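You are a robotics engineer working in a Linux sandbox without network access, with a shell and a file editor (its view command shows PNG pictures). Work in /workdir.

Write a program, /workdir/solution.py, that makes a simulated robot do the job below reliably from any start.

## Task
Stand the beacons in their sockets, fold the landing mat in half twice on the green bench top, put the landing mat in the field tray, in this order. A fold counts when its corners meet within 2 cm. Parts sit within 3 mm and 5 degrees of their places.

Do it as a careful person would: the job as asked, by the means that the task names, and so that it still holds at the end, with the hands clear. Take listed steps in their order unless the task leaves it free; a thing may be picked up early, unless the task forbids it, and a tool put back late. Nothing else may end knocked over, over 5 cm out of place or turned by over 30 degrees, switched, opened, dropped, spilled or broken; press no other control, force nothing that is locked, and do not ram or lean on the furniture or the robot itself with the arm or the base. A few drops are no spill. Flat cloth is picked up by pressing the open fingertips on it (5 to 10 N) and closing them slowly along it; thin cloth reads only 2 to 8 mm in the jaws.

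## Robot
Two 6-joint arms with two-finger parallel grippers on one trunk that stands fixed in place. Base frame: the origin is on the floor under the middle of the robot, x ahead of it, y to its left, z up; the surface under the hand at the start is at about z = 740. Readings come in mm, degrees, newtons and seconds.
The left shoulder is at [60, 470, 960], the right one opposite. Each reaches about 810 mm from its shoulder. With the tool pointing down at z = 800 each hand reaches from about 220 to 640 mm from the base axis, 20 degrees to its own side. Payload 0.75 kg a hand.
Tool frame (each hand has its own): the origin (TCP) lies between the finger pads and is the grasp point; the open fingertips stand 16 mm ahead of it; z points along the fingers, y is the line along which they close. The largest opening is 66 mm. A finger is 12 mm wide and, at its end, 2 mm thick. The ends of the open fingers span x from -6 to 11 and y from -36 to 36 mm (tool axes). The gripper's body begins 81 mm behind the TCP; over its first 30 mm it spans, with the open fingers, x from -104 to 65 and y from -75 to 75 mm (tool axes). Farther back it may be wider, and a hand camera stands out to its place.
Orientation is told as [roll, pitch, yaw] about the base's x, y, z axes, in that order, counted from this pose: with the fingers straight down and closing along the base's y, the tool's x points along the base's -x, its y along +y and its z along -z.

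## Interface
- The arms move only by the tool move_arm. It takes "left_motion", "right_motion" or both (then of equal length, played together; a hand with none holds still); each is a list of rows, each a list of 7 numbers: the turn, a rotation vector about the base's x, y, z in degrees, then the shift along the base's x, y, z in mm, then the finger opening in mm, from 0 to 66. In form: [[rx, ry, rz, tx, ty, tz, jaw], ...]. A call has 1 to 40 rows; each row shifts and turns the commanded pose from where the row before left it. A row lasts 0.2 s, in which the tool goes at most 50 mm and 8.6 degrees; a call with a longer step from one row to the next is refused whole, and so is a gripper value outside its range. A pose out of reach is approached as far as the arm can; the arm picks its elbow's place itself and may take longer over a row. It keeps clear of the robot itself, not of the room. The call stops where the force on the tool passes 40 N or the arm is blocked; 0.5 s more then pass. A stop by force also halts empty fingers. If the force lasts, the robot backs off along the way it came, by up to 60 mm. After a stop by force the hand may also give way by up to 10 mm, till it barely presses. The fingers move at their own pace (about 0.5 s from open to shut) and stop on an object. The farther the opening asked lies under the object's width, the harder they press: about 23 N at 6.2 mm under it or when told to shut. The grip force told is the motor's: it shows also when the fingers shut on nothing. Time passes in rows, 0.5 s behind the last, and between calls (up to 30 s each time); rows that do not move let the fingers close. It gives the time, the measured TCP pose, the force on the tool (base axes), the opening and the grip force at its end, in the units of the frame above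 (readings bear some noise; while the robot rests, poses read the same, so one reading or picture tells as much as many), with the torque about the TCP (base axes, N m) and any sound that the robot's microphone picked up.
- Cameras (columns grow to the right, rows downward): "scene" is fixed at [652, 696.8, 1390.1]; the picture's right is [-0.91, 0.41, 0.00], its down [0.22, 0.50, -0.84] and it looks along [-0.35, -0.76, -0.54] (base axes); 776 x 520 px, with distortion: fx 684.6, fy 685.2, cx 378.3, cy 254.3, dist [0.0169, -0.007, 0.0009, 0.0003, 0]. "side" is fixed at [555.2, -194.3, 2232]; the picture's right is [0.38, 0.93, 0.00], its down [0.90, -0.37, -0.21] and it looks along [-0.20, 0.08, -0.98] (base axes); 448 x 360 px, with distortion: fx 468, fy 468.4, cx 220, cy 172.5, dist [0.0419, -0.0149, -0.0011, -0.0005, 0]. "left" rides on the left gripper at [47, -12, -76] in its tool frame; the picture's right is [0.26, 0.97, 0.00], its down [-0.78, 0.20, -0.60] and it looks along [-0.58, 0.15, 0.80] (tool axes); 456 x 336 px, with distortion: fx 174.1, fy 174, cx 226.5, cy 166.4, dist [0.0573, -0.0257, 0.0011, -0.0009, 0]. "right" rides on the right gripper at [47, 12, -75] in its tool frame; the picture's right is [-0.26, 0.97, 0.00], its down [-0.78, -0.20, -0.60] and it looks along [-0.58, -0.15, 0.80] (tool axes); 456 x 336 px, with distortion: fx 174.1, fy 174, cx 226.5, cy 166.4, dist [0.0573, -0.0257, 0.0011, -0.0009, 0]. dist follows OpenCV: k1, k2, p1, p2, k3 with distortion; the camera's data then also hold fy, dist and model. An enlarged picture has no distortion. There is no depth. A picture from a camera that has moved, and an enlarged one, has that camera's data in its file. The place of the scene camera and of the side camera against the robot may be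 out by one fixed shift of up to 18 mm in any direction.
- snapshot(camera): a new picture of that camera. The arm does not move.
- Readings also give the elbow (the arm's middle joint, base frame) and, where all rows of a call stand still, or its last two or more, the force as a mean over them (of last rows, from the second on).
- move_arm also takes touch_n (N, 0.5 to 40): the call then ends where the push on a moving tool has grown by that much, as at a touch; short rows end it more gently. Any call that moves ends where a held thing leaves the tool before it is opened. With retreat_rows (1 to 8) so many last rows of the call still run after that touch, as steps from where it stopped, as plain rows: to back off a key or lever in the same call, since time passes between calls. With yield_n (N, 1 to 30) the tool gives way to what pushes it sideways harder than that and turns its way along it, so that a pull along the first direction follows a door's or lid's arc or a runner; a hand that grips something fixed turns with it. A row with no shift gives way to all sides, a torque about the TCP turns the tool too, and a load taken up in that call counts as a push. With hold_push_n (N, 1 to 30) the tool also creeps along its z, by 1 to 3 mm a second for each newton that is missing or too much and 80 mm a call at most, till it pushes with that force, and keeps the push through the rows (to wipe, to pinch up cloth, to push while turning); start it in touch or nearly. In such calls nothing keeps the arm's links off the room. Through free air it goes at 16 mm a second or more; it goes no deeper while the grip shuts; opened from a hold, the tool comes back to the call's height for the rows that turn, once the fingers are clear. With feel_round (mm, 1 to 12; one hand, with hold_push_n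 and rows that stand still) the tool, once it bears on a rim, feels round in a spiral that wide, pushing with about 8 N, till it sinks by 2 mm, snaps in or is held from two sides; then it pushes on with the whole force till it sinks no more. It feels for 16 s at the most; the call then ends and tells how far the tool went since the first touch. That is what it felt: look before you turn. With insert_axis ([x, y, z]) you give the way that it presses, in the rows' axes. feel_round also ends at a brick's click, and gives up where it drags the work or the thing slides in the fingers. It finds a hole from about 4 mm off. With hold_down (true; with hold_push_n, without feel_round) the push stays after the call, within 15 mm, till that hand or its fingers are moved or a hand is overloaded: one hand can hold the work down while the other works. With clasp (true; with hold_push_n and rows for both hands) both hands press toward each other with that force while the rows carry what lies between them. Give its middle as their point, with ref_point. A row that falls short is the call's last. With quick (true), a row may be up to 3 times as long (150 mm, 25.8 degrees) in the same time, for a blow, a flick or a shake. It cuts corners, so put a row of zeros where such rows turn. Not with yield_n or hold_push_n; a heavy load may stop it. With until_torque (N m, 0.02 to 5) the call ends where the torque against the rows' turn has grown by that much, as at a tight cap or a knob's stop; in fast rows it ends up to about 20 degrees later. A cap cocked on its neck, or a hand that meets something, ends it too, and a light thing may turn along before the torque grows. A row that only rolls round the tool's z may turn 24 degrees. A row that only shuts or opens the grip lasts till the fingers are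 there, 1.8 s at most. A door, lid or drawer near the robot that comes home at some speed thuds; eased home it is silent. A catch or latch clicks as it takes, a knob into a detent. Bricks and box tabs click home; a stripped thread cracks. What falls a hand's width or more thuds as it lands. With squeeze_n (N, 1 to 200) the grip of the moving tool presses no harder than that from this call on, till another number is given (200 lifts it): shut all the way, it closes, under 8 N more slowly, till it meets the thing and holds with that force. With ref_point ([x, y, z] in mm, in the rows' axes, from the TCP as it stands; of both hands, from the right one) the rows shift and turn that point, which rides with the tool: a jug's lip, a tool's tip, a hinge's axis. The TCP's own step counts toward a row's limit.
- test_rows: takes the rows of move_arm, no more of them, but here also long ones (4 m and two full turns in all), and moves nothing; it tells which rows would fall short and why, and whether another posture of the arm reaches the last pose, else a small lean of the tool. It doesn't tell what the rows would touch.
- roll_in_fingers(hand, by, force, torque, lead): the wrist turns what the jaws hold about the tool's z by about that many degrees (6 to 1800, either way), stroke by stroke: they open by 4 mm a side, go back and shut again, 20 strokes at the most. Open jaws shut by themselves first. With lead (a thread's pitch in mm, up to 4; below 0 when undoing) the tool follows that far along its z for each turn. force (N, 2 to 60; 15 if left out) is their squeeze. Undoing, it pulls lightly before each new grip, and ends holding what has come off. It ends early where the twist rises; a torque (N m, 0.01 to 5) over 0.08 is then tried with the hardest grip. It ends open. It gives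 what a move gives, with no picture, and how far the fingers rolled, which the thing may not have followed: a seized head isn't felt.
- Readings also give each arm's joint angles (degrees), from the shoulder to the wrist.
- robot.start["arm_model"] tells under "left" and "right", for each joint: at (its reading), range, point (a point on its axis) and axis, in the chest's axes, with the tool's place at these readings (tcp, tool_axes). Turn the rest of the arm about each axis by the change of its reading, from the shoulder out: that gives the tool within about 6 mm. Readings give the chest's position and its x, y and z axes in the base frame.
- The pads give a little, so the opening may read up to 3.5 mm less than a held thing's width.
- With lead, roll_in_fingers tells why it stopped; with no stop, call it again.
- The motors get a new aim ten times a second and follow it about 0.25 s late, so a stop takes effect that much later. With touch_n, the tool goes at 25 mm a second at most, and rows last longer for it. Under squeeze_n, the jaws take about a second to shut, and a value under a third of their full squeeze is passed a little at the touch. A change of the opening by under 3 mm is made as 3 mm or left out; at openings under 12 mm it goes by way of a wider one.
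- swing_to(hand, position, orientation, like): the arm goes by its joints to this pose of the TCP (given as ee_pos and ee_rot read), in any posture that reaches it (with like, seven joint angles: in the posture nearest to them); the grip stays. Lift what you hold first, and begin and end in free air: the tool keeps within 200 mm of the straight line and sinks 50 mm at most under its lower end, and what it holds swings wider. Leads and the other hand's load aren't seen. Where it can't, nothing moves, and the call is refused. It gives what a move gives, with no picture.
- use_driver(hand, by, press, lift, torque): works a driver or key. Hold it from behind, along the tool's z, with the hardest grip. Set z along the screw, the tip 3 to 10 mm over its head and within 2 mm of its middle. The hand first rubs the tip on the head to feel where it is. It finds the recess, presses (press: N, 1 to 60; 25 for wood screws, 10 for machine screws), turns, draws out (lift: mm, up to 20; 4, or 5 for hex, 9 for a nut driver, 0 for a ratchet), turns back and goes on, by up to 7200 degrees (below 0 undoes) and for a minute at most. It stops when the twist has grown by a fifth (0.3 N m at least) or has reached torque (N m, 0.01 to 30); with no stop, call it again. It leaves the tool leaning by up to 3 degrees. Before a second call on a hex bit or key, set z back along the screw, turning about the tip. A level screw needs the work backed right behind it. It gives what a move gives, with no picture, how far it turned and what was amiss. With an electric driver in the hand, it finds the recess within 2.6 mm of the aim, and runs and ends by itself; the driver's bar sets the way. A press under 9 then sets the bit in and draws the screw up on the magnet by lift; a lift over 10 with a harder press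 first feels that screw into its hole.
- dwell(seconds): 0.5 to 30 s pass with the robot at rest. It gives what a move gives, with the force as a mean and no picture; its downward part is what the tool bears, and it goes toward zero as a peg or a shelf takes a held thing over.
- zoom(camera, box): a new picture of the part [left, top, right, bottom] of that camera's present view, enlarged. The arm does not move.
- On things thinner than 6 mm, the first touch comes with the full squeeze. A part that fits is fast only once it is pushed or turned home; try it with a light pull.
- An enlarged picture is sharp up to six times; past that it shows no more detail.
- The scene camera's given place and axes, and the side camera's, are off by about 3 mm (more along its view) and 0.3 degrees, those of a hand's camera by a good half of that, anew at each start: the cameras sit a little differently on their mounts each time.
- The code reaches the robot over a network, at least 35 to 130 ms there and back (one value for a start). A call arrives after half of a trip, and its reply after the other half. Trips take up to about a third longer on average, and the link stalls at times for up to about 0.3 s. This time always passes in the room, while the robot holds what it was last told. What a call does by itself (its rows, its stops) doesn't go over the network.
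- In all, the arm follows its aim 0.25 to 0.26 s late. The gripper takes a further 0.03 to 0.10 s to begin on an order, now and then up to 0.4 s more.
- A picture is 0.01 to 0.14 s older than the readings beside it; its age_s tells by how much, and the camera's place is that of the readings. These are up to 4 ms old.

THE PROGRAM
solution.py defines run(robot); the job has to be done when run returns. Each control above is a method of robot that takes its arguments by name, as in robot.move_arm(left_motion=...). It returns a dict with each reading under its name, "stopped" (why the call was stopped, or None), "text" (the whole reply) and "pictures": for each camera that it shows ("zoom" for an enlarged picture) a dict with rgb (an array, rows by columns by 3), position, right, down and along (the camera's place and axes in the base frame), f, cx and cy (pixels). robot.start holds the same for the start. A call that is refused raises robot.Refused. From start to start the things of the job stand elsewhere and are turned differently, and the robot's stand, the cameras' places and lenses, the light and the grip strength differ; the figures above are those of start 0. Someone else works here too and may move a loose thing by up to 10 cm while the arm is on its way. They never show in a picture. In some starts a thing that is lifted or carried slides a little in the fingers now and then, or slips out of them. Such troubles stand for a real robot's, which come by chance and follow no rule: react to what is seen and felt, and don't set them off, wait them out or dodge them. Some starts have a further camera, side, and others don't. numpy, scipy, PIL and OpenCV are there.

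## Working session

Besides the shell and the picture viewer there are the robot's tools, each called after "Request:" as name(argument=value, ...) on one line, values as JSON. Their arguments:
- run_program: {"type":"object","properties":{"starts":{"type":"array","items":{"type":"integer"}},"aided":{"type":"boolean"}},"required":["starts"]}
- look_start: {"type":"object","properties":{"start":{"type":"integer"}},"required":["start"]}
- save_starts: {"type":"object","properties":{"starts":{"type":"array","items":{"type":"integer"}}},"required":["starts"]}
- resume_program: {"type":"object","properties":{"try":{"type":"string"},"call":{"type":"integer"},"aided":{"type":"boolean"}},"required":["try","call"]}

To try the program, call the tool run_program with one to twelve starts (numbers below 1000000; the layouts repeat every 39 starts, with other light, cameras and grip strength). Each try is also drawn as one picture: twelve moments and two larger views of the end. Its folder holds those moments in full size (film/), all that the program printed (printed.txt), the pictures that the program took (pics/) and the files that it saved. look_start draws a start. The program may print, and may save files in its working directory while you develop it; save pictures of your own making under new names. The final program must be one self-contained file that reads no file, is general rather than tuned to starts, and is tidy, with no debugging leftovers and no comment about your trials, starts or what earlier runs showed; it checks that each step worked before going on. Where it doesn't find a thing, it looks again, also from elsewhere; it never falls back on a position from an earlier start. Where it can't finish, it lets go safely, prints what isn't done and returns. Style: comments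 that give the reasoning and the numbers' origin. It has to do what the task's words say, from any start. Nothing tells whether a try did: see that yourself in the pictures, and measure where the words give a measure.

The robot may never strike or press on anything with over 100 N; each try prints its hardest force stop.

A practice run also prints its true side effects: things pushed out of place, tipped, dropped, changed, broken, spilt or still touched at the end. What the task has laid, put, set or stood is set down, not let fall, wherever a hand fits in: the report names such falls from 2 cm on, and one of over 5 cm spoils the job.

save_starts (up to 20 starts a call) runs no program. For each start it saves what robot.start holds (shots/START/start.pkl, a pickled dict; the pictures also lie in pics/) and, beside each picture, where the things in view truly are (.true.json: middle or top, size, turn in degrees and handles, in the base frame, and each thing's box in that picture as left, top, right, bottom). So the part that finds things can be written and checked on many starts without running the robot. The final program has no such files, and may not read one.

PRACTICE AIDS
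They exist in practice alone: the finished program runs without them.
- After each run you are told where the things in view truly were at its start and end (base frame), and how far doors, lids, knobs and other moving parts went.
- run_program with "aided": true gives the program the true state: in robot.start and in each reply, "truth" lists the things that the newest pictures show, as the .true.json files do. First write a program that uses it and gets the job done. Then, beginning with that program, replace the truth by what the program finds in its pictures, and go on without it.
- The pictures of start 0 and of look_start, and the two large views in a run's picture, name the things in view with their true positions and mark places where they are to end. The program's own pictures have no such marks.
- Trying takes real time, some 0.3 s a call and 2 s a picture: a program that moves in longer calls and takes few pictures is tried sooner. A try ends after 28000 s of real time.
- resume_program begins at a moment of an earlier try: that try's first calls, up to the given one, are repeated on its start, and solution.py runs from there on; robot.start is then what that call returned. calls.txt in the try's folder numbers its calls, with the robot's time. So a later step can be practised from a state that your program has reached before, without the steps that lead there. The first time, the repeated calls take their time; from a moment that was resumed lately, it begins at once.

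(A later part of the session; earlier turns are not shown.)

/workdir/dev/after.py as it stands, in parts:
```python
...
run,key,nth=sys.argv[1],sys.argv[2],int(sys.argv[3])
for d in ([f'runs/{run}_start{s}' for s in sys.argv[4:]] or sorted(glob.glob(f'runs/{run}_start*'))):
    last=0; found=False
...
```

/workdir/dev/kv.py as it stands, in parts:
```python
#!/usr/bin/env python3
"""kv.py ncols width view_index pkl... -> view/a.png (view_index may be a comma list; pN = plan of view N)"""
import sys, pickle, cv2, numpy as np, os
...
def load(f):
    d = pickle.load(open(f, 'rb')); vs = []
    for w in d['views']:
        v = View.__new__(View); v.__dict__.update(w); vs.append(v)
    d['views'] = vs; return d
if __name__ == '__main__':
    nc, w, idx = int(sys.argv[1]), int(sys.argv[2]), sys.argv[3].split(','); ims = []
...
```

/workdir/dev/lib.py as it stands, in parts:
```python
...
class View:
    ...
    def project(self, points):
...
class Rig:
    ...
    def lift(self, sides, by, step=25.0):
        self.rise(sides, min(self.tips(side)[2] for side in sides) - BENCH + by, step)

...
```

```bash
cd /workdir && python3 - <<'E'
import sys; sys.argv=['x']
exec(open('dev/kv.py').read().split("if __name__")[0])
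import glob
for run in ('023','024'):
  for d in sorted(glob.glob(f'runs/{run}_start*')):
    out=[]
    for tag in ('CLOSED','HANG','BEFORE'):
        fs=sorted(glob.glob(d+f'/k*_{tag}.pkl'))
        if not fs: continue
        k=load(fs[0]); t=k['own']; 
        out.append(tag+' '+str([np.round(t[i]+[0,0,740]-k['tips'][s]).astype(int).tolist() for i,s in enumerate(('left','right'))]).replace(' ',''))
    print(d[5:],*out)
ims=[]
for s in (1,17,3,6):
    row=[]
    for tag in ('CLOSED','BEFORE'):
        k=load(sorted(glob.glob(f'runs/024_start{s}/k*_{tag}.pkl'))[0])
        for v,side in zip(k['views'],('left','right')):
            u=v.project(k['tips'][side][None])[0].astype(int)
            im=cv2.resize(v.rgb[max(0,u[1]-65):u[1]+45,u[0]-70:u[0]+70,::-1],(448,352),interpolation=cv2.INTER_CUBIC); cv2.putText(im,f'{s} {tag} {side}',(3,14),0,.5,(0,255,255),1); row.append(im)
    ims.append(np.hstack(row))
cv2.imwrite('view/a.png',np.vstack(ims))
E
```

```text
023_start1 HANG [[6,10,-1],[11,-17,-17]] BEFORE [[-2,4,0],[14,-29,-4]]
023_start11 HANG [[-3,9,4],[0,-11,-10]] BEFORE [[1,6,10],[-2,-13,-2]]
023_start14 HANG [[-2,6,-1],[5,-10,-5]] BEFORE [[-3,8,3],[3,-15,-1]]
023_start16 HANG [[-3,3,1],[-11,-21,1]] BEFORE [[0,-2,5],[-5,-9,18]]
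023_start19 HANG [[3,12,-3],[6,-18,-6]] BEFORE [[1,11,0],[2,-16,0]]
023_start2
023_start24 HANG [[1,14,2],[4,-20,-4]] BEFORE [[1,10,7],[2,-18,0]]
023_start3 HANG [[2,10,-9],[3,-15,-1]] BEFORE [[-1,10,0],[0,-13,0]]
023_start33 HANG [[-3,21,8],[-1,-19,-6]] BEFORE [[0,15,12],[1,-20,9]]
023_start6 HANG [[-1,15,4],[8,-15,-10]] BEFORE [[4,14,9],[-1,-19,0]]
023_start7 HANG [[-2,9,5],[4,-13,-4]] BEFORE [[-9,-6,6],[-2,-13,3]]
023_start8
024_start1 CLOSED [[2,8,2],[6,-18,1]] HANG [[-2,9,4],[3,-16,-12]] BEFORE [[4,7,9],[0,-15,-1]]
024_start11 CLOSED [[2,11,2],[0,-16,0]] HANG [[3,13,-6],[-1,-17,-8]] BEFORE [[0,11,4],[-2,-16,-2]]
024_start14 CLOSED [[-1,11,10],[2,-16,1]] HANG [[-7,9,-1],[3,-14,-1]] BEFORE [[-1,10,10],[2,-15,2]]
024_start16 CLOSED [[-4,9,4],[10,-17,1]] HANG [[-3,7,-2],[4,-15,-8]] BEFORE [[0,8,8],[2,-16,0]]
024_start17 CLOSED [[4,11,3],[5,-13,6]] HANG [[-5,18,7],[4,-16,1]] BEFORE [[1,9,10],[4,-13,3]]
024_start19 CLOSED [[0,11,10],[5,-14,0]] HANG [[-2,16,2],[3,-18,-4]] BEFORE [[1,8,13],[2,-16,0]]
024_start20 CLOSED [[3,10,1],[0,-17,14]] HANG [[4,12,-2],[-9,-15,-1]] BEFORE [[1,9,2],[-6,-15,14]]
024_start24 CLOSED [[4,12,5],[-5,-11,2]] HANG [[3,17,-1],[1,-21,0]] BEFORE [[1,11,6],[2,-17,1]]
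024_start3 CLOSED [[-2,13,9],[5,-9,1]] HANG [[2,12,-8],[5,-11,5]] BEFORE [[1,13,8],[-1,-13,0]]
024_start33 CLOSED [[0,11,1],[1,-19,0]] HANG [[0,14,3],[4,-18,-5]] BEFORE [[-1,9,2],[2,-19,1]]
024_start6 CLOSED [[-1,10,2],[4,-15,11]] HANG [[2,7,-4],[-3,-17,4]] BEFORE [[1,9,1],[2,-14,12]]
024_start7 CLOSED [[0,12,6],[4,-23,0]] HANG [[-5,8,-1],[3,-23,-1]] BEFORE [[-1,12,4],[0,-25,2]]
```

View /workdir/view/a.png

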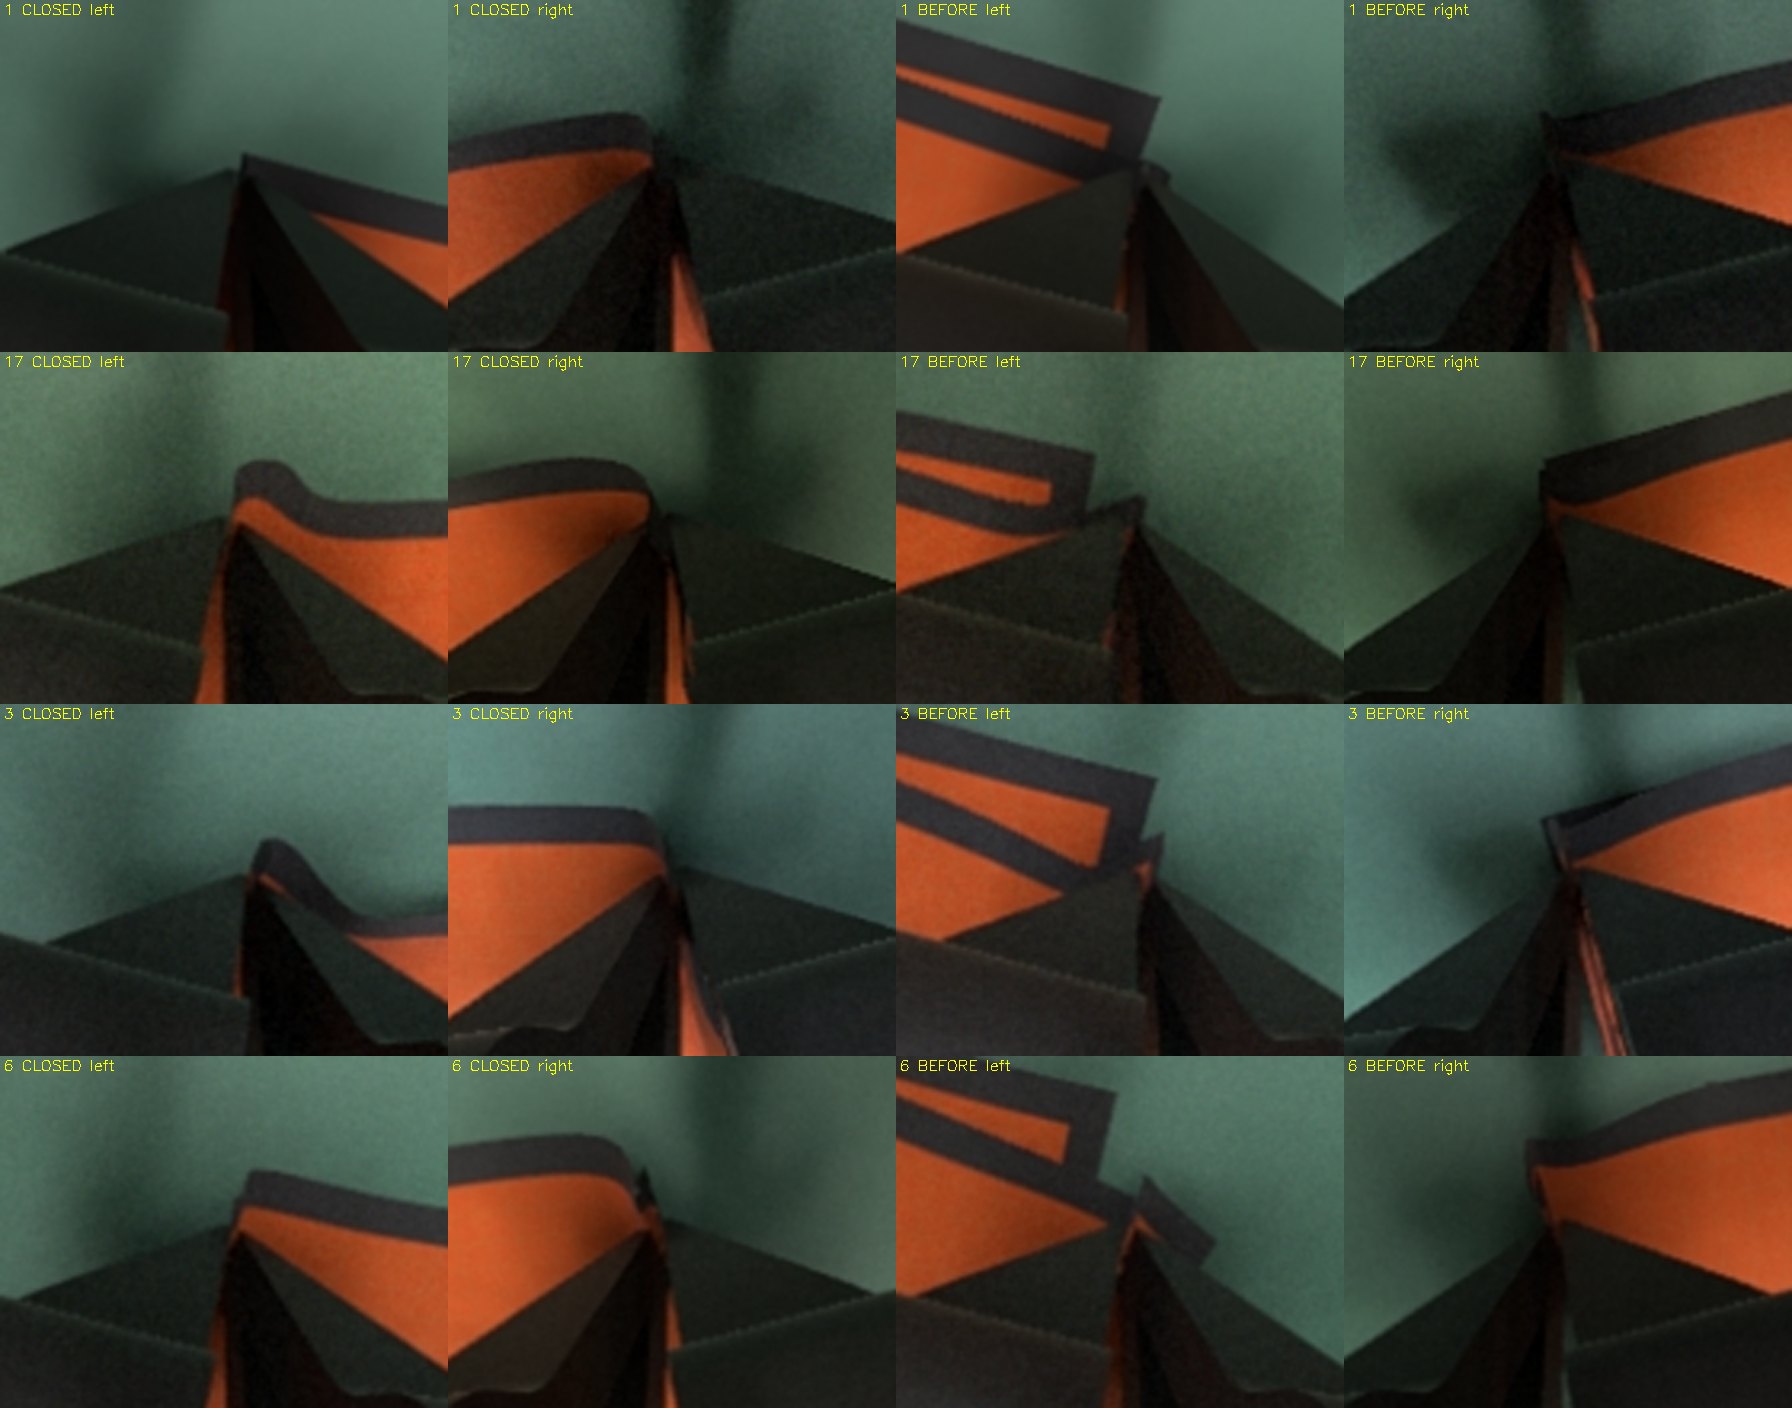

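```bash
cd /workdir && grep -n "MIDLINE =" dev/old_60.py; sed -n '/def end_holds/,/def flatten/p;/def fold_again/,/def flatten/p' dev/old_60.py | cut -c1-200 | awk '!s[$0]++' ; cat dev/e16.py | cut -c1-220; for d in runs/023_start*; do echo "== $d"; grep -E "^(F1|P2|BEFORE|F2|FLAT|SPINE|CARRIED|end) \[" $d/log.txt | tail -n +2 | sed 's/, /,/g' | cut -c1-150; done 2>/dev/null | head -70
```

```text
6:MIDLINE = 100.0        # y of the first fold: both hands can then reach the strip's right end
    def end_holds(self, strip):
        """The strip's right end is only 160 mm wide. The right hand stands upright on the two
        corners; the left leans in from the robot's side, as far as it takes to clear the right."""
        corners = sorted((c.tip for c in strip.corners()), key=lambda p: p[1])
        (crease, stack), ends = sorted(corners[:2], key=lambda p: p[0]), sorted(corners[2:], key=lambda p: p[0])
        inward = unit(sum(ends) - crease - stack)
        for lean in range(14, 46, 2):
            holds = {"left": Hold(crease, -left_of(inward), inward, INSET + 1, lean, tilt=5.0),
                     "right": Hold(stack, -left_of(inward), inward, -22.0, -max(0, lean - 28) / 2, 50.0, 6.0)}
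            if (gap_between(holds["left"].pose(), holds["right"].pose()) > 24
                    and reach_to_spare("left", holds["left"].pose()) > 15):
                break
        say('F2 holds', rnd([h.edge for h in holds.values()]), lean, 'gap', rnd(gap_between(holds["left"].pose(), holds["right"].pose())), 'spare', rnd([reach_to_spare(s, holds[s].pose()) for s in SID
        return holds, norm(ends[1] - ends[0]), norm(sum(ends) - crease - stack) / 2

    def fold_again(self, strip):
        rig = self.rig
        holds, width, length = self.end_holds(strip)
        rig.go({side: hold.pose(130).shifted([0, 110 * OUTWARD[side], 0]) for side, hold in holds.items()}, step=48.0)
        holds = self.pincher.take(holds)
        DEV['tips'] = {s: rig.tips(s) for s in SIDES}; dev_state(rig, 'HELD2', (400, -130), (520, -10), hands=['right'])  #DEV
        span, x = norm(holds["left"].edge - holds["right"].edge), max(rig.tips("left")[0], 300.0)
        def axes(side, along):
            return tool_axes(heading_of(-along), holds[side].lean)
        def both(y, height):
            return {side: reaching(side, np.array([x + (side == "right") * span, y, BENCH + height]), axes(side, way(180)))
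                    for side in SIDES}
        self.move([both(rig.tips("left")[1] - 10, 70), both(-165, 180)], step=20.0)
        dev_state(rig, 'DRAGGED')  #DEV
        far = np.array([x + span + 22, -165 + np.sqrt((length - PLEAT)**2 - 180**2) + 10])
        self.fold_over({"left": far - [width, 0], "right": far}, {side: abs(hold.inset) for side, hold in holds.items()},
                       span, (length - PLEAT) / 2 + 3, axes, DEV['r2'])
    def flatten(self, point):
STARTS = [1, 2, 3, 6, 7, 8, 11, 14, 16, 19, 24, 33]
def run(robot):
    try: job(robot)
    except Trouble as t: say('GAVE UP', t); print('GAVE UP', t)
def job(robot):
    n = STARTS.index(which(robot)); DEV['quiet'] = True
    DEV['lay'] = ('slow', 'fast', 'wiggle')[n % 3]
    DEV['r1'] = dict((dict(kind='axis', tilt=35, h=7, flop=-3), dict(kind='fore', h=10, flop=8), dict(kind='back', h=10, flop=-6), dict(kind='wide', h=8, flop=20))[n % 4], sideways=False)
    DEV['r2'] = dict((dict(kind='axis', h=10, flop=-10), dict(kind='fore', h=13, flop=8), dict(kind='back', h=13, flop=-12))[n // 4], sideways=True)
    say('VAR', DEV['lay'], DEV['r1']['kind'], DEV['r2']['kind'])
    rig = Rig(robot); room = Room(rig); room.survey(); set_frame(room, room.look_at_mat())
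    Beacons(rig, room).run(); say('BEACONS done', rig.readings['clock'])
    f = Folding(rig, room)
    f.fold_once(); tips = np.array([DEV['tips'][s] for s in SIDES]) - [0, 0, 740]
    strip = f.look((200, -200), (600, 360)); t = own()
    for k in (0, 1): dev_state(rig, 'F1c', t[k, :2] - 50, t[k, :2] + 50)
    say('FOLD1 err', rnd(t[0] - t[3]), rnd(t[1] - t[2]), 'rel tips', rnd(t[:2] - tips), 'open', opened())
    f.fold_again(strip); tips = DEV['tips']['right'] - [0, 0, 740]
    packet = f.look((220, -220), (560, 180)); t = own(); c = t[:, :2].mean(0); dev_state(rig, 'F2', c - [170, 170], c + 40)
    say('F2 rel tips', rnd(t[1:3] - tips)); report('FOLD2')
    if spread(t) > 80: raise Trouble('fold 2')
    f.flatten(tips[:2] + [15, {'axis': -8, 'fore': 6, 'back': -10}[DEV['r2']['kind']]])
    packet = f.look((220, -220), (560, 180)); dev_state(rig, 'pressed', c - [170, 170], c + 40); report('PRESSED')
    f.stow(packet); rig.park(); dev_state(rig, 'end', room.tray.middle - 140, room.tray.middle + 140); report('END'); say('tray', rnd(room.tray.middle))
== runs/023_start1
BEFORE [[449,43,0],[459,30,10],[448,47,3],[449,47,0]] tips [[365,44,9],[442,46,-1]] far 3 open 0.18
F2 [[450,34,1],[462,32,23],[453,44,10],[449,37,0]] tips [[239,614,314],[243,-617,325]] far 12 open 0.18
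end [[457,-402,4],[481,-411,12],[488,-399,10],[481,-413,4]] tips [[241,621,327],[243,-626,301]] far 16 open 0.16
== runs/023_start11
BEFORE [[483,33,11],[469,-8,70],[439,-44,22],[454,39,0]] tips [[351,-7,74],[463,1,77]] far 87 open 0.2
F2 [[483,33,11],[443,66,21],[438,-43,12],[454,39,1]] tips [[239,613,318],[241,-615,299]] far 84 open 0.21
== runs/023_start14
BEFORE [[461,33,1],[439,23,15],[433,11,7],[464,30,0]] tips [[351,74,12],[434,31,5]] far 37 open 0.18
F2 [[461,30,2],[457,64,6],[453,32,22],[464,26,0]] tips [[237,618,310],[237,-619,310]] far 25 open 0.19
end [[457,-491,5],[483,-460,16],[478,-493,17],[478,-502,4]] tips [[240,621,326],[244,-627,301]] far 15 open 0.17
== runs/023_start16
BEFORE [[418,37,3],[476,93,25],[470,82,2],[411,38,0]] tips [[358,98,11],[458,96,16]] far 73 open 0.24
F2 [[422,7,1],[484,78,5],[476,51,0],[423,10,0]] tips [[239,615,311],[240,-615,328]] far 67 open 0.25
== runs/023_start19
BEFORE [[458,46,0],[422,56,19],[309,-49,0],[440,50,0]] tips [[366,43,20],[413,58,11]] far 164 open 0.15
F2 [[460,33,0],[431,32,10],[304,-58,0],[446,23,0]] tips [[236,613,320],[241,-613,324]] far 163 open 0.16
== runs/023_start2
== runs/023_start24
BEFORE [[473,5,11],[430,18,9],[299,-47,19],[458,21,0]] tips [[362,80,13],[435,39,14]] far 174 open 0.18
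F2 [[465,-10,10],[413,-7,5],[287,-61,14],[444,-6,0]] tips [[238,616,310],[242,-615,322]] far 166 open 0.17
== runs/023_start3
BEFORE [[449,36,1],[474,16,21],[389,8,12],[435,33,0]] tips [[358,91,10],[447,44,11]] far 53 open 0.19
F2 [[449,32,0],[443,7,23],[391,15,27],[436,32,0]] tips [[239,615,306],[242,-616,322]] far 55 open 0.19
end [[476,-449,5],[490,-465,28],[458,-404,47],[474,-476,4]] tips [[240,620,329],[243,-624,300]] far 85 open 0.17
== runs/023_start33
BEFORE [[401,12,9],[414,44,19],[355,6,37],[429,14,3]] tips [[345,72,13],[399,42,11]] far 81 open 0.16
F2 [[393,1,15],[381,-3,15],[338,-15,19],[415,1,16]] tips [[237,614,314],[242,-613,322]] far 78 open 0.16
end [[464,-449,9],[481,-404,7],[448,-450,47],[495,-458,5]] tips [[240,619,326],[245,-624,302]] far 63 open 0.15
== runs/023_start6
BEFORE [[450,3,10],[387,31,36],[407,25,17],[382,17,0]] tips [[332,58,9],[396,33,10]] far 31 open 0.16
F2 [[451,1,10],[401,64,15],[406,32,18],[383,17,0]] tips [[239,612,309],[239,-619,326]] far 32 open 0.17
== runs/023_start7
BEFORE [[435,13,2],[450,61,19],[455,78,14],[429,24,0]] tips [[338,87,11],[441,85,14]] far 60 open 0.21
F2 [[436,24,2],[444,130,17],[454,118,8],[430,30,0]] tips [[239,616,308],[242,-615,331]] far 90 open 0.24
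== runs/023_start8
```

```bash
cd /workdir
python3 dev/kv.py 4 450 1 runs/024_start{1,17,16,19}/k*_F2.pkl runs/024_start{1,17,16,19}/k*_end.pkl && cp view/a.png view/b.png && python3 dev/kv.py 4 450 0 runs/024_start{1,17,16,19}/k*_F2.pkl runs/024_start{1,17,16,19}/k*_end.pkl && python3 -c "
import cv2,numpy as np
cv2.imwrite('view/c.png',np.vstack([cv2.imread('view/b.png'),cv2.imread('view/a.png')]))"
```

```text
(no output)
```

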